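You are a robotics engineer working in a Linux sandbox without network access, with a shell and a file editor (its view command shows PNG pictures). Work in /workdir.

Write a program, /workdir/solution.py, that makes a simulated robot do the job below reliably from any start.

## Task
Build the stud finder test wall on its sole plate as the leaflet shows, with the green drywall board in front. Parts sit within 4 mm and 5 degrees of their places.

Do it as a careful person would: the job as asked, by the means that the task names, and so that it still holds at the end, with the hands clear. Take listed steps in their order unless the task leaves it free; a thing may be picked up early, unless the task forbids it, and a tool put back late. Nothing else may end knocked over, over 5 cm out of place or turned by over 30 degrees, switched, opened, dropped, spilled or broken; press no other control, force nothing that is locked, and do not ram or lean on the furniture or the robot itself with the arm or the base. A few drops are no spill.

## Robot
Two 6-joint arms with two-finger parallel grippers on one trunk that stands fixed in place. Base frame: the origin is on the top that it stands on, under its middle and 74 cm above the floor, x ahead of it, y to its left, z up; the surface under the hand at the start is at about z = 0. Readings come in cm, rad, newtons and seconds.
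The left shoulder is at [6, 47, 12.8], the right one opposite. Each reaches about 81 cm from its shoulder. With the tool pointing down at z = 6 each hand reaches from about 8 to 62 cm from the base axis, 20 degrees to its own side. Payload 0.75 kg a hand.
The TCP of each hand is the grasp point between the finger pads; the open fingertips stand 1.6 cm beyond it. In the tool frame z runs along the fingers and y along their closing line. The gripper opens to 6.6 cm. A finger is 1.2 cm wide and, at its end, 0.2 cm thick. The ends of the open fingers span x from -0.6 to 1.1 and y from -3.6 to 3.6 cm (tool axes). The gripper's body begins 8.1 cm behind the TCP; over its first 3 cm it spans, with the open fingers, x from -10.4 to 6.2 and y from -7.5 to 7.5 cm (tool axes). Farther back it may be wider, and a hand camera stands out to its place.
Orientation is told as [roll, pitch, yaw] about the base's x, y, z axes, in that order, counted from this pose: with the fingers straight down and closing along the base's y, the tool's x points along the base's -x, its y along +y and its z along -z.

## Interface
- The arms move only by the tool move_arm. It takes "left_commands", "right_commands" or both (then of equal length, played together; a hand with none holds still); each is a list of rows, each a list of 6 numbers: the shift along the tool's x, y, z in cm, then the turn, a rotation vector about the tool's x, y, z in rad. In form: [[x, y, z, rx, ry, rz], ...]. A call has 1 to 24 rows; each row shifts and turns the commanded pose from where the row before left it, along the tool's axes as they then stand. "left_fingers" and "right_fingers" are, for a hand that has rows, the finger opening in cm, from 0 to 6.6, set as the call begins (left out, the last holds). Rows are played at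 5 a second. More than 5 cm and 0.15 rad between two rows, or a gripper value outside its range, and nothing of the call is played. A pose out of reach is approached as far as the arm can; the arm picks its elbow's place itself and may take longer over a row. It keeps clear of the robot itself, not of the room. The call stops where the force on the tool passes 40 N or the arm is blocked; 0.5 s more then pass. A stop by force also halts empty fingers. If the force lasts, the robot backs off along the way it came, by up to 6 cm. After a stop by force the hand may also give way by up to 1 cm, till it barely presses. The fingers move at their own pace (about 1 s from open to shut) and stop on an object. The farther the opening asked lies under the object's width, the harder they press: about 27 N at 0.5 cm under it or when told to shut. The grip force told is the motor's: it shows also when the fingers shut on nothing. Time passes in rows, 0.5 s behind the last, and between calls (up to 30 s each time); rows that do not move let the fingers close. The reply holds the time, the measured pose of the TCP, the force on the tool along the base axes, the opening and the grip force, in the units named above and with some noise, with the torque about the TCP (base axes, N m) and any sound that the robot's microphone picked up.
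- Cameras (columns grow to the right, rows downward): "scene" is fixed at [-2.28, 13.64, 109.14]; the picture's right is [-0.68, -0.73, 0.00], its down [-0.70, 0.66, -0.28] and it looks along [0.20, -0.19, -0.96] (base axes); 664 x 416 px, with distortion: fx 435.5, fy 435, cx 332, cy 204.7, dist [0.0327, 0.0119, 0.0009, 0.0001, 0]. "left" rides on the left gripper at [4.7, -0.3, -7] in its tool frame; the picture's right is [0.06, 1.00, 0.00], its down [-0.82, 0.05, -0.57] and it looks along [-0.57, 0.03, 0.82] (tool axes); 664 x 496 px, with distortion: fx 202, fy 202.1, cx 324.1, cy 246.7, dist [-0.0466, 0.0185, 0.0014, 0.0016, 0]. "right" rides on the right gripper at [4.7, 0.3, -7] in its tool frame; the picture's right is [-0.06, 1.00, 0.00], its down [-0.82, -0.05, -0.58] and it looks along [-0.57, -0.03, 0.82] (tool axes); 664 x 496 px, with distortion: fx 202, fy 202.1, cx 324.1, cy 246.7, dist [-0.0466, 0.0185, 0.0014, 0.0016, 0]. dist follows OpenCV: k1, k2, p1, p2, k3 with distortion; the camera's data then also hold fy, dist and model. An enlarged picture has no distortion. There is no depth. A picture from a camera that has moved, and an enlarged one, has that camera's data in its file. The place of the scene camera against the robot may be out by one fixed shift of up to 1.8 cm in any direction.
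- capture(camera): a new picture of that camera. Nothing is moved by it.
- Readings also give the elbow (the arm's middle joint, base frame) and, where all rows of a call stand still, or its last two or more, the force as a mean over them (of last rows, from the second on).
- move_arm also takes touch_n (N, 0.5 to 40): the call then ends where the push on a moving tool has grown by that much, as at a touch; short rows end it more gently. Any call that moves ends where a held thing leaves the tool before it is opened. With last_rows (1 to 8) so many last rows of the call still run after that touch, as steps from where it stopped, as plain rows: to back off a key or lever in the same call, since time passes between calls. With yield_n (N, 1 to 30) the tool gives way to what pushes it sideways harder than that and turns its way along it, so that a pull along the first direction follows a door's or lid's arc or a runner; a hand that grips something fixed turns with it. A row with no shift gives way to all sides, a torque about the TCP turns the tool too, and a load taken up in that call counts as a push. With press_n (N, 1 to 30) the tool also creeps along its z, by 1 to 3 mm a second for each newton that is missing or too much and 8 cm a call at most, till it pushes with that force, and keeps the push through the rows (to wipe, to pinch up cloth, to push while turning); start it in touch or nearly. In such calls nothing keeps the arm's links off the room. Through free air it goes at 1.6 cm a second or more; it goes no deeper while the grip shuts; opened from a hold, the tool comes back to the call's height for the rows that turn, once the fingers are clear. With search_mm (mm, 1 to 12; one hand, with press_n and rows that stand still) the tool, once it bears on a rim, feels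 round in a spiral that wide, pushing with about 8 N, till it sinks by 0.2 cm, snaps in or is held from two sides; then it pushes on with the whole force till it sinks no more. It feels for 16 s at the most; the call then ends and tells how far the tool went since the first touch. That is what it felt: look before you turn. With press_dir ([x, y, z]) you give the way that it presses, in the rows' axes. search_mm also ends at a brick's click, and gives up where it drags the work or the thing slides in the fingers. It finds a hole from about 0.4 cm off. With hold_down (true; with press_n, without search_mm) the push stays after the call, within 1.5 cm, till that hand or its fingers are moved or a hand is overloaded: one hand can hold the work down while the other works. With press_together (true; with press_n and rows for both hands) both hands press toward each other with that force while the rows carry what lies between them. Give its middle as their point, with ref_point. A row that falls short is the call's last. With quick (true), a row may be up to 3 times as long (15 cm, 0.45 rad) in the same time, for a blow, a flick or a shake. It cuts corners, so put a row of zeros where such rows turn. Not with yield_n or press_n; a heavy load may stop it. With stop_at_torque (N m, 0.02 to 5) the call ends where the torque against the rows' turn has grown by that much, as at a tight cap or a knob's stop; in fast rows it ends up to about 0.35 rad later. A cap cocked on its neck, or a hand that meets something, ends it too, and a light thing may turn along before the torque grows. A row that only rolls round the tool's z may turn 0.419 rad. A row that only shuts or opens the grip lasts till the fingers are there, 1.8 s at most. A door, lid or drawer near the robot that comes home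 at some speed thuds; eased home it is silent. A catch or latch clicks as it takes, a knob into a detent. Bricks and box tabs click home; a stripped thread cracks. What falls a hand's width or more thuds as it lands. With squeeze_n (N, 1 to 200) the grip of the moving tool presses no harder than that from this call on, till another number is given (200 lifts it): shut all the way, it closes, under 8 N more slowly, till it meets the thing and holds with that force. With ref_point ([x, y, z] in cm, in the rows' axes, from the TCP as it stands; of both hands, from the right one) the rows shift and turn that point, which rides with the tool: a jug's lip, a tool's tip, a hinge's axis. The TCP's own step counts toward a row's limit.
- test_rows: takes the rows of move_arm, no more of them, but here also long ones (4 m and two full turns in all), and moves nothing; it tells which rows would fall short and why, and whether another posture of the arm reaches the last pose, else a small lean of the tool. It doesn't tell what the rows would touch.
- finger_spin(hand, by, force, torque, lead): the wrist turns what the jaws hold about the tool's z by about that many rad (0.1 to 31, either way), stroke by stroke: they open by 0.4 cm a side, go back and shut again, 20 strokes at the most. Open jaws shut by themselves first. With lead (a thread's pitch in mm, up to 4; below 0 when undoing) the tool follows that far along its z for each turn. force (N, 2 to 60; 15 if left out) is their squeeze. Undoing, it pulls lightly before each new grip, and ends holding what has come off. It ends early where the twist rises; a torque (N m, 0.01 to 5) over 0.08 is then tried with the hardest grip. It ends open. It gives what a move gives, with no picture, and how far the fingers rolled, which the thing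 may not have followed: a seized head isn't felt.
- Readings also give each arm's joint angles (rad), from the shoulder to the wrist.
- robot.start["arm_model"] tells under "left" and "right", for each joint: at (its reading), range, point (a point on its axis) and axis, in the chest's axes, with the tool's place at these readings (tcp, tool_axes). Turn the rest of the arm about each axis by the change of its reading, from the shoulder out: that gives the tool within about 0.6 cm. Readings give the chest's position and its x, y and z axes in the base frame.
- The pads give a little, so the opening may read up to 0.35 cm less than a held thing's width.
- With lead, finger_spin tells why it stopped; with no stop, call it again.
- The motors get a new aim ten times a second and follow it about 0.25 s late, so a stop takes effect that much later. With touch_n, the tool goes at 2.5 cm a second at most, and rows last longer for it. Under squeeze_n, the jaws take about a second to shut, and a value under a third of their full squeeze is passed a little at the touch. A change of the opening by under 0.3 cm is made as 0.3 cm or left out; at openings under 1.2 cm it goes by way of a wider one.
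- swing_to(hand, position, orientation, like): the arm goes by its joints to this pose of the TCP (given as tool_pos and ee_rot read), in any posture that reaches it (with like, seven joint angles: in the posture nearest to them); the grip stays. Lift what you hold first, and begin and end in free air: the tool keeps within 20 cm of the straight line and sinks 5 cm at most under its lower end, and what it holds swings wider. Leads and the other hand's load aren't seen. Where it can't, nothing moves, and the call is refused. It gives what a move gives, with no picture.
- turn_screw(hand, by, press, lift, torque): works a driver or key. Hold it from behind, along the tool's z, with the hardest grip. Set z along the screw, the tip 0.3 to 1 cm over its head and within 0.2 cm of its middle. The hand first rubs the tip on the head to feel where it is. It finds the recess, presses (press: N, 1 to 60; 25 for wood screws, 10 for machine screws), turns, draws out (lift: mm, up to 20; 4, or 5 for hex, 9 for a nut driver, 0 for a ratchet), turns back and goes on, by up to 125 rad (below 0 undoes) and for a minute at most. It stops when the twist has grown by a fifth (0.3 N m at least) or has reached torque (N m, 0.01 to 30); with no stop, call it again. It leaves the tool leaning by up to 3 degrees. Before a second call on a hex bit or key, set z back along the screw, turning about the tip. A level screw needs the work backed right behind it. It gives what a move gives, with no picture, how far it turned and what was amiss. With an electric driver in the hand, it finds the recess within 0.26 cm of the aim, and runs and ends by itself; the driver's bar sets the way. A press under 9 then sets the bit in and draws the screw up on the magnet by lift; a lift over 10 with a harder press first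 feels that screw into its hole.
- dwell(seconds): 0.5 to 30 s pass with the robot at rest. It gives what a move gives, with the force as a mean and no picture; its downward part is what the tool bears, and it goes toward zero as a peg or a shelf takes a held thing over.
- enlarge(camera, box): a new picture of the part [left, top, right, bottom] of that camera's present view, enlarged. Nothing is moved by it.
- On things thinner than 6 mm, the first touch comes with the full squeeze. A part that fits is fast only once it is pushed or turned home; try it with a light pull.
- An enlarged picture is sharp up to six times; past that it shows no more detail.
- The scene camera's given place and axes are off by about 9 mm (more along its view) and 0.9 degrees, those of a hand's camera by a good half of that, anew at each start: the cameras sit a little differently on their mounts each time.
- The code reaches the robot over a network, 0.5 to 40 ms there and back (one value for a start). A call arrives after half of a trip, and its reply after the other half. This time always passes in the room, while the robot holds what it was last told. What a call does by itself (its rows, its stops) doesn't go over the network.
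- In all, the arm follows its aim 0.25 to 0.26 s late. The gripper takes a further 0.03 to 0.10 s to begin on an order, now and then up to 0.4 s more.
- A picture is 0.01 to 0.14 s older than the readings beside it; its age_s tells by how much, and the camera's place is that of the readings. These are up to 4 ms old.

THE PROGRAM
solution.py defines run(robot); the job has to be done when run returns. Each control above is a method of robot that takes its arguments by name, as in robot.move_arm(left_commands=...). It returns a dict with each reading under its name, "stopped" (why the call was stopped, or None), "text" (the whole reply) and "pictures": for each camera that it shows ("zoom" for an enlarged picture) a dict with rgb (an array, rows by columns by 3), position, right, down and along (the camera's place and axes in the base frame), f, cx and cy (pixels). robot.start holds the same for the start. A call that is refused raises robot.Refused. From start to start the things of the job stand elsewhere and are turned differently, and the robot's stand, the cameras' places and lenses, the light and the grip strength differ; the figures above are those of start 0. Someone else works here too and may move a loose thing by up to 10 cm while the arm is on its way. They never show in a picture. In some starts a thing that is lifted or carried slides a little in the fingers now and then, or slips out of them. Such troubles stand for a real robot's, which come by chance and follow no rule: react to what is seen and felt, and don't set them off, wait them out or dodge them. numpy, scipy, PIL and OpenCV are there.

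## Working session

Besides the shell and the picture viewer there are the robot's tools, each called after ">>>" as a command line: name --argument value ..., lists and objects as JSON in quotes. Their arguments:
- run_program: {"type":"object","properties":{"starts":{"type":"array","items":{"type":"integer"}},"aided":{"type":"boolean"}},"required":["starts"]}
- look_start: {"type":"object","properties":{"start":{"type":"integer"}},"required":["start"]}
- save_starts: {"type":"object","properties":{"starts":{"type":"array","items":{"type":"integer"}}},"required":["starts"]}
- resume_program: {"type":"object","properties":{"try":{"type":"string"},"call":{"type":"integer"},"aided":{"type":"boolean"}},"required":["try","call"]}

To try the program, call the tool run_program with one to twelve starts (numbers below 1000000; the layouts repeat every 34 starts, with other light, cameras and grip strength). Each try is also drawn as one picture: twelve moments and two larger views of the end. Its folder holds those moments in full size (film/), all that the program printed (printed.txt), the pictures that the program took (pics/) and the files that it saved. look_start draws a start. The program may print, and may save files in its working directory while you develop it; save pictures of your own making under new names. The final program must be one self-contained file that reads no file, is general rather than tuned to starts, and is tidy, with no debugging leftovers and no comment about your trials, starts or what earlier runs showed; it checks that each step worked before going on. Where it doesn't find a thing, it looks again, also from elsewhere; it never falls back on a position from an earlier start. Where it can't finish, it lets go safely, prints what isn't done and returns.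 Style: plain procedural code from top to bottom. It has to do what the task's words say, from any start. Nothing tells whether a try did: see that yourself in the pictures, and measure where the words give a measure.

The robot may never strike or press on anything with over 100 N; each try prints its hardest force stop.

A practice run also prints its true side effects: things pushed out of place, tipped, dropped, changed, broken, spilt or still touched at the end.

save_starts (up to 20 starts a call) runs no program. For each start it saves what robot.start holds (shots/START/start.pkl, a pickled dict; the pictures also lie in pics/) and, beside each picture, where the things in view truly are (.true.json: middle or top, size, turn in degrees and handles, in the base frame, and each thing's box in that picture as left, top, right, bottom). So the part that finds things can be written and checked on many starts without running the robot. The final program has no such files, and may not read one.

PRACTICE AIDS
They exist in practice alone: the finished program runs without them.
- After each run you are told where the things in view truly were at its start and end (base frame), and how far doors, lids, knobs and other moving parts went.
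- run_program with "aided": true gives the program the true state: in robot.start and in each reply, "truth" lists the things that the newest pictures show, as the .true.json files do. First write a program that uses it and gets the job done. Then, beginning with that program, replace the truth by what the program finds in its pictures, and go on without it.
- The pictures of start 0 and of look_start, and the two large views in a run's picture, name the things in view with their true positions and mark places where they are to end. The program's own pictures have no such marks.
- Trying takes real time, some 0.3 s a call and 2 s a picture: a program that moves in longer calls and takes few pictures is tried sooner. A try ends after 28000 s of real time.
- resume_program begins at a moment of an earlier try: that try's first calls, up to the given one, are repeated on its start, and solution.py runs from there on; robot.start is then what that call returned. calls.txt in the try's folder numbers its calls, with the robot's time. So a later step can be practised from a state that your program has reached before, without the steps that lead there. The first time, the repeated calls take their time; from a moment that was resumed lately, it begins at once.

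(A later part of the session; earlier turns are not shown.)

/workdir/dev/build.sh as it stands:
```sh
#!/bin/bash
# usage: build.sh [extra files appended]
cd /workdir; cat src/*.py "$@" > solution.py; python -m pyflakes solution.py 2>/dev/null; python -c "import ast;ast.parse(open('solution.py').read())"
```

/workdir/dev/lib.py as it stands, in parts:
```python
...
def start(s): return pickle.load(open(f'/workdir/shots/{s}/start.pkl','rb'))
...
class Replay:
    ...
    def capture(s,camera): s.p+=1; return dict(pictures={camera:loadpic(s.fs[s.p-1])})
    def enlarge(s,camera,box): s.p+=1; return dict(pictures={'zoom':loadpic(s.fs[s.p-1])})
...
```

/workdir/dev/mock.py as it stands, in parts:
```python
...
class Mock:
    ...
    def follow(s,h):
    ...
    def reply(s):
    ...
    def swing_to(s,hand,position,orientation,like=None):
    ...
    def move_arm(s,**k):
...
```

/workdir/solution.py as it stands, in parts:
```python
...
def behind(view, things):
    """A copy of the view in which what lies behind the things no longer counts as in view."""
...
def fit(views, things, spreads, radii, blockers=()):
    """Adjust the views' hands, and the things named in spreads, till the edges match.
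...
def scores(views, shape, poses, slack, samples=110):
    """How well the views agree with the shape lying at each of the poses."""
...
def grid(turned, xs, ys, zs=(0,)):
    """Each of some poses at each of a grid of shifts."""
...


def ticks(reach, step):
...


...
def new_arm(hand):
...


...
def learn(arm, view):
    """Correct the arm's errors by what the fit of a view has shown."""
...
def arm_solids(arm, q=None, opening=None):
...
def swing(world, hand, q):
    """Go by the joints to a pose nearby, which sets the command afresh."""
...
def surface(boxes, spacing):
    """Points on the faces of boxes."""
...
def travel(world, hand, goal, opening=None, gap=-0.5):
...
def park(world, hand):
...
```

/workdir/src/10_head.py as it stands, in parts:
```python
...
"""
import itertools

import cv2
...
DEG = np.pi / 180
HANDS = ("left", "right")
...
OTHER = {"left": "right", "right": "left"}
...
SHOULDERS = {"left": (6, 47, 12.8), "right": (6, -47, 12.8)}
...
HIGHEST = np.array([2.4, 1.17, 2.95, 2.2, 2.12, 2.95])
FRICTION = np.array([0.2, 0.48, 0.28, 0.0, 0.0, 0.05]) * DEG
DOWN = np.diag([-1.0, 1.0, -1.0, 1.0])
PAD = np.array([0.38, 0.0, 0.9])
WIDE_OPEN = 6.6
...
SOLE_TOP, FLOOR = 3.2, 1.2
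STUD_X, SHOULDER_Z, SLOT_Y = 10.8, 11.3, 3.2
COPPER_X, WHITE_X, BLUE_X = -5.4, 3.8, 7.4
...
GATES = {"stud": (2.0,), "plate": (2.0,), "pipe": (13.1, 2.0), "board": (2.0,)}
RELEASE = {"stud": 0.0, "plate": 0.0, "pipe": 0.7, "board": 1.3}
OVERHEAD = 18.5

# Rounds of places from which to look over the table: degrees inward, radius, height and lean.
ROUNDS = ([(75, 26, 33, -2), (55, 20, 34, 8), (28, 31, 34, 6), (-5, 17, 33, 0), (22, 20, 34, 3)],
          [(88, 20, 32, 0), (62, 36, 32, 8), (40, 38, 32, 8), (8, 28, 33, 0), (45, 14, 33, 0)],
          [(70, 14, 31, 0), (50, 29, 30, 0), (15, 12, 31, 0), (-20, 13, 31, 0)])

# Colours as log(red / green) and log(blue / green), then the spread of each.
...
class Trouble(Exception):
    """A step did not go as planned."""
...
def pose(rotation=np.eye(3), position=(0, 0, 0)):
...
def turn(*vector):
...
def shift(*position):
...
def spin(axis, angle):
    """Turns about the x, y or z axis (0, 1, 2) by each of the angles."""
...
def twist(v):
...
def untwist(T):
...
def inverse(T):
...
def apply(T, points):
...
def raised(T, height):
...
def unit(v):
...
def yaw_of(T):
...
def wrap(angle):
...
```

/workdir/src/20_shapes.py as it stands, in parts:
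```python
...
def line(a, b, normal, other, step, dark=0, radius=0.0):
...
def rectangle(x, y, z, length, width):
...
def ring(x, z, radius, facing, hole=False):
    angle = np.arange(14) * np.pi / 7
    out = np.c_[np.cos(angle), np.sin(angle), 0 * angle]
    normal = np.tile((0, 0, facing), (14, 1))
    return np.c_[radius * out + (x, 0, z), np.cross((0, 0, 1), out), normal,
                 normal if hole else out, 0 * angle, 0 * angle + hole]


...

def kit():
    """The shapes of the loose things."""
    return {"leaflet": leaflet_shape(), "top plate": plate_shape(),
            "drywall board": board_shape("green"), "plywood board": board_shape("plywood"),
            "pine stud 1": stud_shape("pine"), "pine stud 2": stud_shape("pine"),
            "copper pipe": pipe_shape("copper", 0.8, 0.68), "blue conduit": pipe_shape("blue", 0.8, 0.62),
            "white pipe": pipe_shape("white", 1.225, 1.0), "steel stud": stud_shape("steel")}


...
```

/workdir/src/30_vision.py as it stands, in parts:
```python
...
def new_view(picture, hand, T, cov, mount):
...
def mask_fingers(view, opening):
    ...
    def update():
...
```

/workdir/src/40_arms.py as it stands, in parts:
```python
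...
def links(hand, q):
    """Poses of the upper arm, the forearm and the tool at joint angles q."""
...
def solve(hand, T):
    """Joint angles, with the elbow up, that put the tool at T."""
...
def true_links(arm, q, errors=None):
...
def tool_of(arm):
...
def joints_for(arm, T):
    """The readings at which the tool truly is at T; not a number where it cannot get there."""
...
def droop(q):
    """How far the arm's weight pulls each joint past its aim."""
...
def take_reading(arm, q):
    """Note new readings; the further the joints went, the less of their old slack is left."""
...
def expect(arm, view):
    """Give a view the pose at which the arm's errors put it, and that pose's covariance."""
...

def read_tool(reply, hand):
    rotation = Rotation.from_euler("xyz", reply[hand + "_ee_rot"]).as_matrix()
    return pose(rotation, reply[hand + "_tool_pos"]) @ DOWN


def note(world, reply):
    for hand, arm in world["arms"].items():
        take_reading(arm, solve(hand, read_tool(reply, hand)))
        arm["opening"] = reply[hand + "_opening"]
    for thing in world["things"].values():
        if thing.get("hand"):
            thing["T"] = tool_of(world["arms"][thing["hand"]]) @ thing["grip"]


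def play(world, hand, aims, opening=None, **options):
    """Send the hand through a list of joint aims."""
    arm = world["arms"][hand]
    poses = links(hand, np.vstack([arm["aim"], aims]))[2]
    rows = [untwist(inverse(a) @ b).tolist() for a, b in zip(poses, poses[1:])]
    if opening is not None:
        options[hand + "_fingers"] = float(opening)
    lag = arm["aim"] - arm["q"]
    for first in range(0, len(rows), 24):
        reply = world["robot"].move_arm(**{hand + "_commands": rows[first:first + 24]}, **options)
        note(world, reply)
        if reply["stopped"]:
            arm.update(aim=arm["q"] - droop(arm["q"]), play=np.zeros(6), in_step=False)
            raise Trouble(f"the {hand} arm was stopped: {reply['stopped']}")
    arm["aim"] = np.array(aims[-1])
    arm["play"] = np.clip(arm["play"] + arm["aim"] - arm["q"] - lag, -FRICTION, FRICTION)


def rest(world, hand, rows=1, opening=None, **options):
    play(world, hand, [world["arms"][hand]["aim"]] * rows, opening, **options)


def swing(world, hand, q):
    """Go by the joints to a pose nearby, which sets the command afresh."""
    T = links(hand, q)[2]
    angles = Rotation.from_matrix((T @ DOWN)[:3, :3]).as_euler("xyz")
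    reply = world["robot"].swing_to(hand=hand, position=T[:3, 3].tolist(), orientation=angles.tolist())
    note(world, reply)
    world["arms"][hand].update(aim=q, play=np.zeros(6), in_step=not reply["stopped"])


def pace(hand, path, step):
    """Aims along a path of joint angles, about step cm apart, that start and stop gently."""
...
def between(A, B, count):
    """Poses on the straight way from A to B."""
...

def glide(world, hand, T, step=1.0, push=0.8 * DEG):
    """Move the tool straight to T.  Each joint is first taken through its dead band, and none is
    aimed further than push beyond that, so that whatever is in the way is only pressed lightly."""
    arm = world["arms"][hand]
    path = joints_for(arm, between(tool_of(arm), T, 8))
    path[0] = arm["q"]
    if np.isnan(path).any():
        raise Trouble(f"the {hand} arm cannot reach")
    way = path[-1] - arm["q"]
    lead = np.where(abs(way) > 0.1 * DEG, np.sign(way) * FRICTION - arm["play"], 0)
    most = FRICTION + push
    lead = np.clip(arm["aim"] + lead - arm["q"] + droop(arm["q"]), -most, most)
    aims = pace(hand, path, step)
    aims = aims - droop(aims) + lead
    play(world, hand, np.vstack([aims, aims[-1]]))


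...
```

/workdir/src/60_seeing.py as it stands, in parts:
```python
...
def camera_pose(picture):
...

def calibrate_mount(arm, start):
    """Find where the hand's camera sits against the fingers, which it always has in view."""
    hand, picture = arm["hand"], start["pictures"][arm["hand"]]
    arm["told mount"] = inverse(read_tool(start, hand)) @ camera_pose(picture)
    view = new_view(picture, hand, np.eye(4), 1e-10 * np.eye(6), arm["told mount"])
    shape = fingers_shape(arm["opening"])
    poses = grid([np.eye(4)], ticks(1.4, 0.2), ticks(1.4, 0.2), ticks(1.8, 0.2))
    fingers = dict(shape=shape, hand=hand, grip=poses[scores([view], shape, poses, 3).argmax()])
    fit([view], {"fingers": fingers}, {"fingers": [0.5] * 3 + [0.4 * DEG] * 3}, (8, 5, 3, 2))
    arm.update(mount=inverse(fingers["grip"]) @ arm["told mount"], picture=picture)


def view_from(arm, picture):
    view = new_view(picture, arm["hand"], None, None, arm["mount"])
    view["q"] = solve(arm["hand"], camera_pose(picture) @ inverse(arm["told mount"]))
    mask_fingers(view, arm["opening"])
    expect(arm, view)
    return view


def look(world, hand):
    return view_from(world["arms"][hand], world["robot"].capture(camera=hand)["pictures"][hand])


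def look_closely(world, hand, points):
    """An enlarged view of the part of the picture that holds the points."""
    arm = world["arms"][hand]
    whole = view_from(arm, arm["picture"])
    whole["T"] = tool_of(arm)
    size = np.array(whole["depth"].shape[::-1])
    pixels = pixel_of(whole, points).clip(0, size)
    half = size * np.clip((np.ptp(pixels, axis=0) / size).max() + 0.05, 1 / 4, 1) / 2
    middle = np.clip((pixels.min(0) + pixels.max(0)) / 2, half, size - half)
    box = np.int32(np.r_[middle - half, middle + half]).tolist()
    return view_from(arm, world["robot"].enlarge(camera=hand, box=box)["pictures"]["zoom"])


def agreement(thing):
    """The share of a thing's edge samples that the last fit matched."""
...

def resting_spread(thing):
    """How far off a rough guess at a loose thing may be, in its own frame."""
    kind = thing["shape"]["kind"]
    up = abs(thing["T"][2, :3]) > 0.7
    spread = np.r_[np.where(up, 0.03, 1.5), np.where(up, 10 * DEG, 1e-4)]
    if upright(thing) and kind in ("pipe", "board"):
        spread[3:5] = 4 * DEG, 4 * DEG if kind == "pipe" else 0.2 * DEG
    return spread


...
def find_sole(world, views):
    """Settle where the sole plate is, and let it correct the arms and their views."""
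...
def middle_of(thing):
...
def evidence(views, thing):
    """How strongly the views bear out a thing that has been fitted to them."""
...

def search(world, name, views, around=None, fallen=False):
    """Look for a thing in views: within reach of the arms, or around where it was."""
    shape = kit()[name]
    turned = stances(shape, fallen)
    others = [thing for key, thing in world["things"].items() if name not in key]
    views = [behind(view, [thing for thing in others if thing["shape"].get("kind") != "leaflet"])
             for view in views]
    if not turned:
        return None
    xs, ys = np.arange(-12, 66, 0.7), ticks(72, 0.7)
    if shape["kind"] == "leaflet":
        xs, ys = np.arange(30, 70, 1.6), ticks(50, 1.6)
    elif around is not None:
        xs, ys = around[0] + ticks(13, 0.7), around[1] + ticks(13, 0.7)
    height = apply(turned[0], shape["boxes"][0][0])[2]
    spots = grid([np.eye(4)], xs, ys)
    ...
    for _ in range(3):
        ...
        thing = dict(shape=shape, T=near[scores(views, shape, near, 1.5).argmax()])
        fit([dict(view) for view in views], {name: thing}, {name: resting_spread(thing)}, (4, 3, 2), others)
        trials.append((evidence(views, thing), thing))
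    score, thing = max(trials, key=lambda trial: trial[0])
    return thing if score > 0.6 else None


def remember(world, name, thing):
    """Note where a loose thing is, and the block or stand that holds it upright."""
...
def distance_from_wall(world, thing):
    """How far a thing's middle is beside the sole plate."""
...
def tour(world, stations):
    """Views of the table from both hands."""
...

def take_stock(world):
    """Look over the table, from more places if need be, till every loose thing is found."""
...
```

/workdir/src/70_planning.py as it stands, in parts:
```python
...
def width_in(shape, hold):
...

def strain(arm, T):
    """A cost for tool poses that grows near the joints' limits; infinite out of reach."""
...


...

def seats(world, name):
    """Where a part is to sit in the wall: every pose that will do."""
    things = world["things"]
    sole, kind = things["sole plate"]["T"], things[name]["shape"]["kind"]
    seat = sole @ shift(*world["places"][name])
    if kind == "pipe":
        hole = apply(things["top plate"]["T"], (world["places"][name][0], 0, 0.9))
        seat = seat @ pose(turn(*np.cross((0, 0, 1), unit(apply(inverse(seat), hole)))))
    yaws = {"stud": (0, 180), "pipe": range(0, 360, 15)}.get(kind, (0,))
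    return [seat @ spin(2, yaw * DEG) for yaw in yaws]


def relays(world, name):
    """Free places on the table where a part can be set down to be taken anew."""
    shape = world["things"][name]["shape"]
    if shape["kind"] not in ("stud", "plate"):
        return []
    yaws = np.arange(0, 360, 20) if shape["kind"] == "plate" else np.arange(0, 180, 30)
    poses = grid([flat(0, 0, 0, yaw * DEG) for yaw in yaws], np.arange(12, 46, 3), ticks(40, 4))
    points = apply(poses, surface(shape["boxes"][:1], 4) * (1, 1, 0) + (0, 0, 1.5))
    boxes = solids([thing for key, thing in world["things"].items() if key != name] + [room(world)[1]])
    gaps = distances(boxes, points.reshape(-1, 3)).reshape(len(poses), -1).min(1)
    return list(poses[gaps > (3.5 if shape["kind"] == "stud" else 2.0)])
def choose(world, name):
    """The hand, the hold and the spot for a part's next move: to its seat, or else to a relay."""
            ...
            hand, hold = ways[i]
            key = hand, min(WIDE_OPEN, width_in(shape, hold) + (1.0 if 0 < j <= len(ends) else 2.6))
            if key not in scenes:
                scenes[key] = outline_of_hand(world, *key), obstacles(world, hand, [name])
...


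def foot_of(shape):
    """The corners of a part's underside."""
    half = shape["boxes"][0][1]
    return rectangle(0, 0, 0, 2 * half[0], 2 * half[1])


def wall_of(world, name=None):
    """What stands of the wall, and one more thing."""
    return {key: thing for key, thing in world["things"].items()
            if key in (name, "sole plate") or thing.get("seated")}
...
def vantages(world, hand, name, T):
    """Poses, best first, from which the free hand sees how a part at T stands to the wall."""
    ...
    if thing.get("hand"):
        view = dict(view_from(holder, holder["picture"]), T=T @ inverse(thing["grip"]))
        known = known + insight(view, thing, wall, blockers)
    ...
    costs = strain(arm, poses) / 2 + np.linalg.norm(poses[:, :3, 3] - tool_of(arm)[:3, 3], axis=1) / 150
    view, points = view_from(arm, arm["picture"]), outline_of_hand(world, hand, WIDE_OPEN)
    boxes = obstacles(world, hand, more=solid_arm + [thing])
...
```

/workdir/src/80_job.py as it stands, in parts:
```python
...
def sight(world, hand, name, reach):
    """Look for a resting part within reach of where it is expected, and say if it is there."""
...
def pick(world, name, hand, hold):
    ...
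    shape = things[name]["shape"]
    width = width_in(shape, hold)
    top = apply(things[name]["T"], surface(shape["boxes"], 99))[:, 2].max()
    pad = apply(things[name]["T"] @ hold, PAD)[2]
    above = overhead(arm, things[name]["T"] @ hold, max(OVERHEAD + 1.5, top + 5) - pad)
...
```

```bash
cd /workdir && python - <<'E'
import re
def sub(f,a,b):
    s=open(f).read(); assert s.count(a)==1,(f,a,s.count(a)); open(f,'w').write(s.replace(a,b))
sub('src/10_head.py','FRICTION = np.array([0.2, 0.48, 0.28, 0.0, 0.0, 0.05]) * DEG','FRICTION = np.array([0.25, 0.55, 0.34, 0.0, 0.0, 0.12]) * DEG')
sub('src/10_head.py','(55, 20, 34, 8)','(55, 22, 34, 8)')
sub('src/20_shapes.py','angle = np.arange(14) * np.pi / 7','angle = np.arange(20) * np.pi / 10')
sub('src/20_shapes.py','normal = np.tile((0, 0, facing), (14, 1))','normal = np.tile((0, 0, facing), (len(angle), 1))')
s=open('src/40_arms.py').read()
i=s.index('def glide(')
s=s[:i]+'''def follow(world, hand, path, step):
    """Take the joints along a path.  Each is first taken through its dead band, and none sets out
    far ahead of where it is, so that whatever is in the way is only pressed lightly."""
    arm = world["arms"][hand]
    if np.isnan(path).any():
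        raise Trouble(f"the {hand} arm cannot reach")
    way = path[-1] - arm["q"]
    lead = np.where(abs(way) > 0.07 * DEG, np.sign(way) * FRICTION - arm["play"], 0)
    most = FRICTION + 0.8 * DEG
    lead = np.clip(arm["aim"] + lead - arm["q"] + droop(arm["q"]), -most, most)
    aims = pace(hand, np.vstack([arm["q"], path]), step)
    aims = aims - droop(aims) + lead
    play(world, hand, np.vstack([aims, aims[-1]]))


def glide(world, hand, T, step=1.0):
    """Move the tool straight to T."""
    arm = world["arms"][hand]
    follow(world, hand, joints_for(arm, between(tool_of(arm), T, 8)[1:]), step)


def nod(arm, q, points, depth):
    """Joints that lower points on the tool by the shoulder alone, which strays least from its line."""
    point = apply(true_links(arm, q)[2], points).mean(0)
    return q + np.eye(6)[1] * depth / np.linalg.norm(point[:2] - SHOULDERS[arm["hand"]][:2])


def trim(arm, T, points):
    """Joints that bring points on the tool near to where T puts them, without bending the wrist,
    which only moves in jerks."""
    def error(q):
        tool = true_links(arm, q)[2]
        return np.r_[(apply(tool, points) - apply(T, points)).ravel(), 2 * untwist(inverse(T) @ tool)[3:]]

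    smooth = np.eye(6)[[0, 1, 2, 5]]
    slopes = np.array([error(arm["q"] + 1e-4 * joint) - error(arm["q"]) for joint in smooth]).T / 1e-4
    return arm["q"] - np.linalg.lstsq(slopes, error(arm["q"]), rcond=None)[0] @ smooth


def miss(arm, q, T, points):
    """How far points on the tool are from where T puts them: sideways and in height."""
    error = apply(true_links(arm, q)[2], points) - apply(T, points)
    return np.array([np.linalg.norm(error[:, :2], axis=1).max(), abs(error[:, 2]).max()])


def settle(world, hand, T, sideways, height, points=(PAD,), tries=5, step=1.5):
    """Go to T, and correct till the points are that near; the demand eases with each try."""
    arm = world["arms"][hand]
    for attempt in range(tries):
        allowed, off = np.array([sideways, height]) * (1 + attempt / tries), miss(arm, arm["q"], T, points)
        if (off < allowed).all():
            return
        q = trim(arm, T, points)
        askew = np.linalg.norm(untwist(inverse(T) @ true_links(arm, q)[2])[3:])
        if off.max() < 1.2 and askew < 1.2 * DEG and (miss(arm, q, T, points) < 0.6 * allowed).all():
            follow(world, hand, q[None], step)
        else:
            glide(world, hand, T, step)


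'''
s=s.replace('''        note(world, reply)
        if reply["stopped"]:
            arm.update(aim=arm["q"] - droop(arm["q"]), play=np.zeros(6), in_step=False)
''','''        note(world, reply)
        if reply["stopped"]:
            arm.update(aim=arm["q"] - droop(arm["q"]), play=np.zeros(6), in_step=False)
''')
s=s.replace('''    arm["play"] = np.clip(arm["play"] + arm["aim"] - arm["q"] - lag, -FRICTION, FRICTION)
''','''    arm["play"] = np.clip(arm["play"] + arm["aim"] - arm["q"] - lag, -FRICTION, FRICTION)
    for name, thing in world["things"].items():
        if thing.get("hand") and world["arms"][thing["hand"]]["opening"] < thing["width"] - 0.45:
            del thing["hand"]
            raise Trouble(f"the {name} slipped out of the fingers")
''')
s=s.replace('''        reply = world["robot"].move_arm(**{hand + "_commands": rows[first:first + 24]}, **options)
        note(world, reply)
        if reply["stopped"]:
            arm.update(aim=arm["q"] - droop(arm["q"]), play=np.zeros(6), in_step=False)
            raise Trouble(f"the {hand} arm was stopped: {reply['stopped']}")
    arm["aim"] = np.array(aims[-1])
''','''        reply = ask(world, "move_arm", **{hand + "_commands": rows[first:first + 24]}, **options)
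        note(world, reply)
        if reply["stopped"]:
            arm.update(aim=arm["q"] - droop(arm["q"]), play=np.zeros(6), in_step=False)
            raise Trouble(f"the {hand} arm was stopped: {reply['stopped']}")
        arm["aim"] = np.array(aims[first:first + 24][-1])
''')
s=s.replace('''def read_tool(reply, hand):''','''def ask(world, control, **arguments):
    try:
        return getattr(world["robot"], control)(**arguments)
    except world["robot"].Refused as refusal:
        raise Trouble(f"{control} was refused: {refusal}")


def read_tool(reply, hand):''')
s=s.replace('''reply = world["robot"].swing_to(hand=hand, position''','''reply = ask(world, "swing_to", hand=hand, position''')
s=s.replace('''def play(world, hand, aims, opening=None, **options):''','''def play(world, hand, aims, opening=None):''')
s=s.replace('''    if opening is not None:
        options[hand + "_fingers"] = float(opening)
''','''    fingers = {} if opening is None else {hand + "_fingers": float(opening)}
''').replace('rows[first:first + 24]}, **options)','rows[first:first + 24]}, **fingers)')
s=s.replace('''def rest(world, hand, rows=1, opening=None, **options):
    play(world, hand, [world["arms"][hand]["aim"]] * rows, opening, **options)''','''def rest(world, hand, rows=1, opening=None):
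    play(world, hand, [world["arms"][hand]["aim"]] * rows, opening)''')
open('src/40_arms.py','w').write(s)

f='src/60_seeing.py'
sub(f,'''def calibrate_mount(arm, start):
    """Find where the hand's camera sits against the fingers, which it always has in view."""
    hand, picture = arm["hand"], start["pictures"][arm["hand"]]
    arm["told mount"] = inverse(read_tool(start, hand)) @ camera_pose(picture)
''','''def calibrate_mount(world, hand):
    """Find where the hand's camera sits against the fingers, which it always has in view."""
    arm = world["arms"][hand]
    rest(world, hand, 8)
    picture = ask(world, "capture", camera=hand)["pictures"][hand]
    arm["told mount"] = inverse(links(hand, arm["q"])[2]) @ camera_pose(picture)
''')
sub(f,'''def view_from(arm, picture):
    view = new_view(picture, arm["hand"], None, None, arm["mount"])
    view["q"] = solve(arm["hand"], camera_pose(picture) @ inverse(arm["told mount"]))
    mask_fingers(view, arm["opening"])
    expect(arm, view)
    return view


def look(world, hand):
    return view_from(world["arms"][hand], world["robot"].capture(camera=hand)["pictures"][hand])
''','''def blank_view(arm):
    """A view that only tells what the hand's camera would have in sight."""
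    view = new_view(arm["picture"], arm["hand"], tool_of(arm), None, arm["mount"])
    mask_fingers(view, arm["opening"])
    return view


def view_from(arm, picture):
    """The view of a picture just taken, whose camera's place is also the arm's newest reading."""
    view = new_view(picture, arm["hand"], None, None, arm["mount"])
    view["q"] = solve(arm["hand"], camera_pose(picture) @ inverse(arm["told mount"]))
    take_reading(arm, view["q"])
    mask_fingers(view, arm["opening"])
    expect(arm, view)
    return view


def look(world, hand):
    return view_from(world["arms"][hand], ask(world, "capture", camera=hand)["pictures"][hand])
''')
sub(f,'''    whole = view_from(arm, arm["picture"])
    whole["T"] = tool_of(arm)
''','''    whole = blank_view(arm)
''')
sub(f,'''world["robot"].enlarge(camera=hand, box=box)''','''ask(world, "enlarge", camera=hand, box=box)''')
f='src/70_planning.py'
sub(f,'''dict(view_from(holder, holder["picture"]), T=''','''dict(blank_view(holder), T=''')
sub(f,'''view_from(arm, arm["picture"]), outline''','''blank_view(arm), outline''')
E
grep -n "def play" -A24 src/40_arms.py; tail -c 200 src/60_seeing.py; tail -c 100 src/70_planning.py
```

```text
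131:def play(world, hand, aims, opening=None):
132-    """Send the hand through a list of joint aims."""
133-    arm = world["arms"][hand]
134-    poses = links(hand, np.vstack([arm["aim"], aims]))[2]
135-    rows = [untwist(inverse(a) @ b).tolist() for a, b in zip(poses, poses[1:])]
136-    fingers = {} if opening is None else {hand + "_fingers": float(opening)}
137-    lag = arm["aim"] - arm["q"]
138-    for first in range(0, len(rows), 24):
139-        reply = ask(world, "move_arm", **{hand + "_commands": rows[first:first + 24]}, **fingers)
140-        note(world, reply)
141-        if reply["stopped"]:
142-            arm.update(aim=arm["q"] - droop(arm["q"]), play=np.zeros(6), in_step=False)
143-            raise Trouble(f"the {hand} arm was stopped: {reply['stopped']}")
144-        arm["aim"] = np.array(aims[first:first + 24][-1])
145-    arm["play"] = np.clip(arm["play"] + arm["aim"] - arm["q"] - lag, -FRICTION, FRICTION)
146-    for name, thing in world["things"].items():
147-        if thing.get("hand") and world["arms"][thing["hand"]]["opening"] < thing["width"] - 0.45:
148-            del thing["hand"]
149-            raise Trouble(f"the {name} slipped out of the fingers")
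150-
151-
152-def rest(world, hand, rows=1, opening=None):
153-    play(world, hand, [world["arms"][hand]["aim"]] * rows, opening)
154-
155-
         view["prior"], view["cov"] = view["T"], view["fitted"]
            if thing:
                remember(world, name, thing)
        if all(name in things for name in kit()):
            return
levers, 1, 2), axis1=1, axis2=2).max()) - 9
    return poses[np.argsort(costs)[:np.sum(costs < 0)]]
```

```bash
cd /workdir && python - <<'E'
def sub(f,a,b):
    s=open(f).read(); assert s.count(a)==1,(f,a,s.count(a)); open(f,'w').write(s.replace(a,b))
f='src/60_seeing.py'
s=open(f).read()
s=s[:s.index('def take_stock(')]+'''def confirm(world, name, views, last):
    """Look for a thing where it was last or, if that was over its place, in the opening below."""
    things, guesses = world["things"], [last["T"]]
    spread = resting_spread(last)
    if name != "leaflet" and distance_from_wall(world, last) < 0 and "places" in world:
        seat = min(seats(world, name), key=lambda seat: abs(wrap(yaw_of(seat) - yaw_of(last["T"]))))
        guesses, spread = guesses + [seat, raised(seat, GATES[last["shape"]["kind"]][-1])], SEAT_SPREAD
    trials = [dict(shape=last["shape"], T=T, spread=spread) for T in guesses]
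    for thing in trials:
        fit([dict(view) for view in views], {name: thing}, {name: spread}, (4, 3, 2), things.values())
        thing["evidence"] = evidence(views, thing)
    best = max(trials, key=lambda thing: (thing["evidence"] > 0.9, thing["matched"]))
    return best if best["evidence"] > 0.9 else None


def hunt(world, name, views, last):
    """Search for a thing: first around where it was last, and also lying down if it may have fallen."""
    best = dict(evidence=0.6)
    ways = itertools.product((middle_of(last), None), (False, True)) if last else [(None, False)]
    for around, fallen in ways:
        if best["evidence"] < 1.6:
            best = max([best] + search(world, name, views, around, fallen), key=lambda t: t["evidence"])
    return best if "T" in best else None


def take_stock(world):
    """Look over the table, from more places if need be, till every loose thing is found."""
    things, last, views = world["things"], world["last seen"], []
    last.update({name: things.pop(name) for name in kit() if name in things and not things[name].get("seated")})
    for stations in ROUNDS:
        views += tour(world, stations)
        if "sole plate" not in things and not find_sole(world, views):
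            continue
        for finder, name in itertools.product((confirm, hunt), kit()):
            if name in things or finder is confirm and name not in last:
                continue
            thing = finder(world, name, views, last.get(name))
            if thing and name != "leaflet":
                fit(views, {name: thing}, {name: thing["spread"]}, (4, 3, 2), things.values())
                for view in views:
                    view["prior"], view["cov"] = view["T"], view["fitted"]
            if thing:
                remember(world, name, thing)
        if all(name in things for name in kit()):
            return
'''
open(f,'w').write(s)
sub(f,'''def search(world, name, views, around=None, fallen=False):
    """Look for a thing in views: within reach of the arms, or around where it was."""''','''def search(world, name, views, around, fallen):
    """The likeliest matches for a thing in views: around a place, or anywhere within reach."""''')
sub(f,'''    if not turned:
        return None
''','''    if not turned:
        return []
''')
sub(f,'''        fit([dict(view) for view in views], {name: thing}, {name: resting_spread(thing)}, (4, 3, 2), others)
        trials.append((evidence(views, thing), thing))
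    score, thing = max(trials, key=lambda trial: trial[0])
    return thing if score > 0.6 else None
''','''        thing["spread"] = resting_spread(thing)
        fit([dict(view) for view in views], {name: thing}, {name: thing["spread"]}, (4, 3, 2), others)
        trials.append(dict(thing, evidence=evidence(views, thing)))
    return trials
''')
sub('src/10_head.py','''OVERHEAD = 18.5
''','''OVERHEAD = 18.5

# How far off the pose of a part may be: in the fingers (tool frame), newly set down, and seated.
GRIP_SPREAD = np.array([0.3, 0.06, 0.3, 1 * DEG, 4 * DEG, 1 * DEG])
SEAT_SPREAD = np.array([0.15, 0.15, 0.4, 2 * DEG, 2 * DEG, 1 * DEG])
WALL_SPREAD = np.array([0.05, 0.05, 0.02, 0.3 * DEG, 0.3 * DEG, 0.3 * DEG])
''')
f='src/70_planning.py'
sub(f,'''def seats(world, name):
    """Where a part is to sit in the wall: every pose that will do."""
    things = world["things"]
    sole, kind = things["sole plate"]["T"], things[name]["shape"]["kind"]
    seat = sole @ shift(*world["places"][name])
    if kind == "pipe":
        hole = apply(things["top plate"]["T"], (world["places"][name][0], 0, 0.9))
        seat = seat @ pose(turn(*np.cross((0, 0, 1), unit(apply(inverse(seat), hole)))))
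    yaws = {"stud": (0, 180), "pipe": range(0, 360, 15)}.get(kind, (0,))
    return [seat @ spin(2, yaw * DEG) for yaw in yaws]
''','''def seats(world, name):
    """Where a part is to sit in the wall: every pose that will do."""
    seat = world["things"]["sole plate"]["T"] @ shift(*world["places"][name])
    yaws = {"stud": (0, 180), "pipe": range(0, 360, 15)}.get(kit()[name]["kind"], (0,))
    return [seat @ spin(2, yaw * DEG) for yaw in yaws]


def sits(world, name):
    """Whether a part, as last seen, is in its place with a margin."""
    thing = world["things"][name]
    middle = shift(*thing["shape"]["boxes"][0][0])
    errors = np.array([untwist(inverse(seat @ middle) @ thing["T"] @ middle) for seat in seats(world, name)])
    errors[:, 5] *= thing["shape"]["kind"] != "pipe"
    sizes = np.linalg.norm(errors.reshape(-1, 2, 3), axis=2)
    return bool((sizes < (0.3, 3.5 * DEG)).all(1).any())


def through_hole(world, name, seat):
    """A pipe's seat, tipped to pass through its hole in the top plate as that now lies."""
    hole = apply(inverse(seat) @ world["things"]["top plate"]["T"], (world["places"][name][0], 0, 1.8))
    return seat @ pose(turn(*np.cross((0, 0, 1), unit(hole))))
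''')
sub(f,'''def foot_of(shape):
    """The corners of a part's underside."""
    half = shape["boxes"][0][1]
    return rectangle(0, 0, 0, 2 * half[0], 2 * half[1])
''','''def foot_of(shape):
    """The corners of a part's underside; for a pipe, which may turn freely, its middle."""
    half = shape["boxes"][0][1]
    return rectangle(0, 0, 0, 2 * half[0], 2 * half[1]) * (shape["kind"] != "pipe")


def corners_of(thing):
    return apply(thing["T"], surface(thing["shape"]["boxes"], 99))
''')
sub('src/20_shapes.py','''def kit():''','''@functools.cache
def kit():''')
sub('src/10_head.py','import itertools\n','import functools\nimport itertools\n')
open('src/80_job.py','w').write('''# ---------------------------------------------------------------- measuring a part against the wall

def best_guess(views, shape, cov, place):
    """The move, within a covariance, after which the views best show a shape; place gives its poses."""
    random, best = np.random.default_rng(0), np.zeros(6)
    for width, slack in ((1.6, 3.0), (0.4, 1.2)):
        steps = best + random.normal(size=(2000, 6)) * np.linspace(0, width, 2000)[:, None]
        moves = np.array([twist(move) for move in steps @ np.linalg.cholesky(cov).T])
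        total = sum(scores([view], shape, place(moves), slack * view["zoom"]) for view in views)
        choice = np.argmax(total - 0.003 * (steps ** 2).sum(1))
        best = steps[choice]
    return moves[choice]


def refit(views, wall, name, T, blockers):
    """Copies of the views and of the wall, fitted with the named part starting out at T."""
    views, wall = [dict(view) for view in views], {key: dict(thing) for key, thing in wall.items()}
    part = wall[name]
    spreads = {key: WALL_SPREAD for key, thing in wall.items() if thing.get("seated")}
    spreads[name] = GRIP_SPREAD if part.get("hand") else SEAT_SPREAD
    if part.get("hand"):
        part["grip"] = part["grip"] @ inverse(part["T"]) @ T
    part["T"] = T
    fit(views, wall, spreads, (4, 3, 2, 1.5), blockers)
    return views, wall


def watch(world, name, hands=HANDS, afresh=False):
    """Measure, with the cameras of these hands, how a part stands to the wall."""
    wall, arms = wall_of(world, name), world["arms"]
    part, sole = wall[name], wall["sole plate"]
    blockers = [thing for key, thing in world["things"].items() if key not in wall]
    foot = apply(part["T"], foot_of(part["shape"]))
    points = [foot + step for step in np.vstack([np.eye(3), -np.eye(3)]) * 5] + [corners_of(sole)] * afresh
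    points.append(apply(tool_of(arms[part["hand"]]), [PAD]) if part.get("hand") else corners_of(part))
    views = [behind(look_closely(world, hand, np.vstack(points)), arm_solids(arms[OTHER[hand]]))
             for hand in hands]
    for view in views if afresh else ():
        others = [thing for thing in world["things"].values() if thing is not sole]
        local = inverse(view["T"]) @ sole["T"]
        view["T"] = view["T"] @ inverse(best_guess([behind(view, others)], sole["shape"], view["cov"],
                                                   lambda moves: view["T"] @ moves @ local))
    views, wall = refit(views, wall, name, part["T"], blockers)
    for width in (1, 2.5, None):
        if agreement(wall[name]) > 0.8 and not afresh:
            break
        T, shape = wall[name]["T"], part["shape"]
        bare = [behind(view, blockers + [wall[key] for key in wall if key != name]) for view in views]
        if width:
            pivot = T @ inverse(wall[name]["grip"]) if part.get("hand") else T
            cov = np.diag((width * (GRIP_SPREAD if part.get("hand") else SEAT_SPREAD)) ** 2)
            T = pivot @ best_guess(bare, shape, cov, lambda moves: pivot @ moves @ inverse(pivot) @ T) \\
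                @ inverse(pivot) @ T
        else:
            slid = grid([T], [0], [0], sorted(ticks(2.4, 0.08), key=abs))
            T = slid[sum(scores([view], shape, slid, 1.2 * view["zoom"], 999) for view in bare).argmax()]
        trial = refit(views, wall, name, T, blockers)
        if merit(trial[1][name]) > merit(wall[name]) + 3:
            views, wall = trial
    if agreement(wall[name]) < 0.4:
        if afresh:
            raise Trouble(f"the {name} is not where it should be")
        return watch(world, name, hands, afresh=True)
    for key, thing in wall.items():
        world["things"][key].update(thing)
    for view in views:
        learn(arms[view["hand"]], view)


def post(world, hand, name, T):
    """Send the free hand to where it sees the part at T and the wall."""
    for vantage in vantages(world, hand, name, T)[:4]:
        try:
            return travel(world, hand, vantage, WIDE_OPEN)
        except Trouble:
            continue
    raise Trouble(f"no view of the {name}")


# ---------------------------------------------------------------- taking a part and putting it down

def overhead(arm, T, rise):
    """T raised by as much of the rise as the arm comfortably reaches."""
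    poses = grid([T], [0], [0], np.linspace(max(rise, 0), 0, 16))
    costs = strain(arm, poses)
    return poses[np.argmax(costs <= max(0.9, costs.min()))]


def sight(world, hand, name, reach):
    """Measure a resting part that is within reach of where it is expected."""
    arm, things = world["arms"][hand], world["things"]
    view, thing = look(world, hand), dict(things[name])
    others = [other for key, other in things.items() if name not in key]
    near = grid([thing["T"]], ticks(reach, reach / 8), ticks(reach, reach / 8))
    thing["T"] = near[scores([behind(view, others)], thing["shape"], near, 2.5).argmax()]
    fit([view], {name: thing}, {name: resting_spread(thing)}, (6, 4, 3, 2),
        [other for key, other in things.items() if key != name])
    if thing["matched"] < 15 or agreement(thing) < 0.42:
        raise Trouble(f"the {name} is no longer where it was")
    learn(arm, view)
    remember(world, name, thing)


def pick(world, name, hand, hold):
    """Take a part, looking at it again as the hand comes nearer."""
    arm, things = world["arms"][hand], world["things"]
    width = width_in(things[name]["shape"], hold)
    top = corners_of(things[name])[:, 2].max()
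    pad = apply(things[name]["T"] @ hold, PAD)[2]
    travel(world, hand, overhead(arm, things[name]["T"] @ hold, max(OVERHEAD + 1.5, top + 5) - pad), WIDE_OPEN)
    sight(world, hand, name, 2.0)
    rest(world, hand, 3, spread_for(world, name, width))
    for height, sideways in ((top + 2.4 - pad, 0.3), (0, 0.15)):
        settle(world, hand, raised(things[name]["T"] @ hold, top + 2.4 - pad), 0.3, 1.0, tries=2, step=2.5)
        settle(world, hand, raised(things[name]["T"] @ hold, height), sideways, 0.2, tries=3)
        sight(world, hand, name, 0.8)
    thing = things[name]
    settle(world, hand, thing["T"] @ hold, 0.1, 0.15)
    rest(world, hand, 7, 0)
    if abs(arm["opening"] - width + 0.1) > 0.45:
        rest(world, hand, 5, spread_for(world, name, width))
        raise Trouble(f"the fingers missed the {name}")
    grip = inverse(tool_of(arm)) @ thing["T"]
    grip = shift(0, -apply(grip, apply(hold, PAD))[1], 0) @ grip
    thing.update(hand=hand, grip=grip, width=arm["opening"])
    if distance_from_wall(world, thing) > 0:
        world["origins"][name] = thing["T"]
    lift(world, name)


def lift(world, name):
    """Draw a held part straight up, slowly while it may be in an opening."""
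    thing = world["things"][name]
    hand, arm = thing["hand"], world["arms"][thing["hand"]]
    glide(world, hand, overhead(arm, tool_of(arm), 3.5), 0.8)
    glide(world, hand, overhead(arm, tool_of(arm), OVERHEAD - corners_of(thing)[:, 2].min()), 2.0)


def withdraw(world, hand):
    """Raise an open hand straight up, clear of the parts."""
    arm = world["arms"][hand]
    for rise, step in ((3.5, 0.8), (OVERHEAD + 3, 2.0)):
        rise = min(rise, OVERHEAD + 3 - tool_of(arm)[2, 3])
        if rise > 1:
            glide(world, hand, overhead(arm, tool_of(arm), rise), step)


def let_go(world, name):
    """Open the fingers a little and draw them up off the part."""
    thing = world["things"][name]
    hand = thing.pop("hand")
    rest(world, hand, 5, thing["width"] + {"board": 0.5, "pipe": 0.9}.get(thing["shape"]["kind"], 1.6))
    withdraw(world, hand)


def carry(world, name, T):
    """Take a held part over the other things, see if it has shifted in the fingers, and lower it to T."""
    thing = world["things"][name]
    hand, arm = thing["hand"], world["arms"][thing["hand"]]
    travel(world, hand, overhead(arm, T @ inverse(thing["grip"]), OVERHEAD - T[2, 3]))
    watch(world, name, [hand], afresh=True)
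    glide(world, hand, overhead(arm, T @ inverse(thing["grip"]), OVERHEAD - T[2, 3]), 2.0)
    glide(world, hand, T @ inverse(thing["grip"]), 2.0)


def steer(world, name, T, sideways, height, tries=5, step=1.0):
    """Bring a held part's foot to where T puts it."""
    thing = world["things"][name]
    foot = apply(thing["grip"], foot_of(thing["shape"]))
    settle(world, thing["hand"], T @ inverse(thing["grip"]), sideways, height, foot, tries, step)


def height_over(thing, T):
    """How far a part's foot is above where T puts it."""
    foot = foot_of(thing["shape"])
    return (apply(thing["T"], foot) - apply(T, foot))[:, 2].mean()


def set_down(world, name, spot):
    """Rest a held part on the table, or back in its holder."""
    thing = world["things"][name]
    carry(world, name, raised(spot, 4.5))
    for _ in range(6):
        steer(world, name, raised(spot, 3.0), 0.08, 0.3, 8)
        steer(world, name, raised(spot, 1.5), 9, 0.3, 1, 0.4)
        if height_over(thing, spot) < 1.9:
            break
    steer(world, name, raised(spot, 0.6), 0.15, 0.2)
    steer(world, name, raised(spot, -0.3), 9, 0.1, 2, 0.3)
    hand = thing["hand"]
    let_go(world, name)
    thing["T"] = spot
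    park(world, hand)


def put_back(world, name):
    """Return a held part to where it was taken from; failing that, rest it on whatever is below."""
    thing = world["things"][name]
    try:
        lift(world, name)
        set_down(world, name, world["origins"][name])
    except (Trouble, KeyError):
        while thing.get("hand"):
            before = thing["T"]
            glide(world, thing["hand"], raised(tool_of(world["arms"][thing["hand"]]), -1.0), 0.4)
            if height_over(thing, before) > -0.3:
                let_go(world, name)


# ---------------------------------------------------------------- setting a part in its seat

def line_up(world, name, T):
    """Hover a held part where a nod of the shoulder will bring it to T; say how far it had to go."""
    thing = world["things"][name]
    arm, before = world["arms"][thing["hand"]], apply(thing["T"], foot_of(thing["shape"]))
    q = joints_for(arm, T @ inverse(thing["grip"]))
    if np.isnan(q).any():
        raise Trouble(f"the {name} cannot be lined up")
    hover = true_links(arm, nod(arm, q, apply(thing["grip"], foot_of(thing["shape"])), -0.5))[2]
    rest(world, thing["hand"])
    steer(world, name, hover @ thing["grip"], AIM[thing["shape"]["kind"]], 0.22, 14)
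    return np.linalg.norm(apply(thing["T"], foot_of(thing["shape"])) - before, axis=1).max()


def dip(world, name, T):
    """Raise or lower a held part to the height of T."""
    thing = world["things"][name]
    arm, foot = world["arms"][thing["hand"]], apply(thing["grip"], foot_of(thing["shape"]))
    follow(world, thing["hand"], nod(arm, arm["q"], foot, height_over(thing, T))[None], 0.6)


def enter(world, name, seat, gate):
    """Line a part up over an opening and dip it in; lift and look again if it lands on the rim."""
    thing = world["things"][name]
    kind, rim = thing["shape"]["kind"], seat @ shift(0, 0, gate)
    post(world, OTHER[thing["hand"]], name, raised(rim, 0.5))
    watch(world, name, afresh=True)
    steer(world, name, raised(rim, 1.1), 0.2, 0.3)
    for attempt in range(18):
        for _ in range(3):
            watch(world, name)
            if gate > SHOULDER_Z:
                rim = through_hole(world, name, seat) @ shift(0, 0, gate)
            if line_up(world, name, rim) < 0.45:
                break
        dip(world, name, raised(rim, -PRESS[kind] - 0.02 * attempt))
        if -0.35 < height_over(thing, rim) < -0.12:
            dip(world, name, raised(thing["T"], -0.3))
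        if height_over(thing, rim) < -0.25:
            watch(world, name)
            if height_over(thing, rim) < -0.3:
                return
        for _ in range(3):
            if height_over(thing, rim) < 0.25:
                dip(world, name, raised(rim, 0.55))
    raise Trouble(f"the {name} does not go in")


def insert(world, name, seat):
    """Take a held part through its openings and down into its seat."""
    thing = world["things"][name]
    kind = thing["shape"]["kind"]
    carry(world, name, seat @ shift(0, np.sign(world["places"][name][1]) * 2.0, GATES[kind][0] + 2.5))
    for gate in GATES[kind]:
        if gate != GATES[kind][0]:
            steer(world, name, seat @ shift(0, 0, gate + 1.5), 0.3, 0.3, 3, 0.8)
        enter(world, name, seat, gate)
    steer(world, name, raised(seat, RELEASE[kind] or -0.15), 9, 0.15, 3, 0.4)


def move_part(world, name):
    """Take a part to its seat and see how it sits there, or take it to a relay."""
    hand, hold, spot, last = choose(world, name)
    things = world["things"]
    try:
        pick(world, name, hand, hold)
        if not last:
            return set_down(world, name, spot)
        try:
            insert(world, name, spot)
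        except Trouble:
            if not things[name].get("hand"):
                raise
            lift(world, name)
            insert(world, name, spot)
        let_go(world, name)
    except Trouble:
        if things[name].get("hand"):
            put_back(world, name)
        withdraw(world, hand)
        raise
    things[name]["T"] = spot
    watch(world, name, afresh=True)
    for each in (hand, OTHER[hand]):
        park(world, each)


# ---------------------------------------------------------------- the job

def fit_part(world, name):
    """Bring one part to its place; after any trouble, look the table over and start again."""
    things, in_doubt, trouble = world["things"], False, f"the {name} does not stay in its place"
    for _ in range(8):
        try:
            if in_doubt or name not in things:
                take_stock(world)
            if name not in things:
                raise Trouble(f"the {name} is nowhere to be seen")
            if not sits(world, name):
                move_part(world, name)
            if sits(world, name):
                things[name]["seated"] = True
                return
            in_doubt = False
        except Trouble as error:
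            in_doubt, trouble = True, error
    raise Trouble(trouble)


def places(world):
    """Each part's place on the sole plate, in the leaflet's order; the far pine stud comes first."""
    things = world["things"]
    pines = sorted(("pine stud 1", "pine stud 2"), key=lambda name: distance_from_wall(world, things[name]))
    far = -np.sign(apply(inverse(things["sole plate"]["T"]), middle_of(things[pines[1]]))[0]) * STUD_X
    return {pines[0]: (far, 0, FLOOR), pines[1]: (-far, 0, FLOOR), "steel stud": (0, 0, FLOOR),
            "top plate": (0, 0, FLOOR + SHOULDER_Z), "copper pipe": (COPPER_X, 0, FLOOR),
            "white pipe": (WHITE_X, 0, FLOOR), "blue conduit": (BLUE_X, 0, FLOOR),
            "plywood board": (0, SLOT_Y, FLOOR), "drywall board": (0, -SLOT_Y, FLOOR)}


def run(robot):
    world = {"robot": robot, "arms": {hand: new_arm(hand) for hand in HANDS},
             "things": {}, "last seen": {}, "origins": {}}
    things = world["things"]
    note(world, robot.start)
    try:
        for hand, arm in world["arms"].items():
            swing(world, hand, arm["q"] + (0, -0.22, 0.06, 0, 0.06, 0))
            park(world, hand)
            calibrate_mount(world, hand)
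        for _ in range(2):
            if not all(name in things for name in kit()):
                take_stock(world)
        if not all(name in things for name in ("sole plate", "pine stud 1", "pine stud 2")):
            raise Trouble("the sole plate or a pine stud is nowhere to be seen")
        world["places"] = places(world)
        for name in world["places"]:
            fit_part(world, name)
    except Trouble as trouble:
        print("Stopped:", trouble)
    missing = [name for name in kit() if name != "leaflet"
               and not (things.get(name, {}).get("seated") and sits(world, name))]
    print("Not in place: " + ", ".join(missing) if missing else "The wall is built.")
''')
sub('src/10_head.py','''OVERHEAD = 18.5
''','''OVERHEAD = 18.5

# How closely a part is lined up over an opening, and how far past the rim it is then aimed.
AIM = {"stud": 0.07, "plate": 0.13, "pipe": 0.035, "board": 0.09}
PRESS = {"stud": 0.7, "plate": 0.7, "pipe": 0.55, "board": 0.65}
''')
sub('src/70_planning.py','''def strain(arm, T):''','''def spread_for(world, name, width):
    """How wide the fingers open to take a part: narrowly if it is in the wall."""
    return min(WIDE_OPEN, width + (2.6 if distance_from_wall(world, world["things"][name]) > 0 else 0.9))


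def strain(arm, T):''')
sub('src/70_planning.py','''            key = hand, min(WIDE_OPEN, width_in(shape, hold) + (1.0 if 0 < j <= len(ends) else 2.6))
''','''            width = width_in(shape, hold)
            key = hand, width + 1.0 if 0 < j <= len(ends) else spread_for(world, name, width)
''')
sub('src/60_seeing.py','''def resting_spread(thing):''','''def merit(thing):
    return 1.5 * thing["matched"] - 0.5 * thing["seen"]


def resting_spread(thing):''')
open('dev/build.sh','w').write('''#!/bin/bash
# usage: build.sh [extra files appended]
cd /workdir; python - "$@" <<'X'
import glob,sys,ast
s="\\n\\n\\n".join(open(f).read().strip("\\n") for f in sorted(glob.glob("src/*.py"))+sys.argv[1:])+"\\n"
ast.parse(s); open("solution.py","w").write(s)
X
python -m pyflakes solution.py 2>/dev/null; true
''')
E
dev/build.sh; python -m pyflakes --version; wc -l solution.py
```

```text
1776 solution.py
python3.13: No module named pyflakes
```

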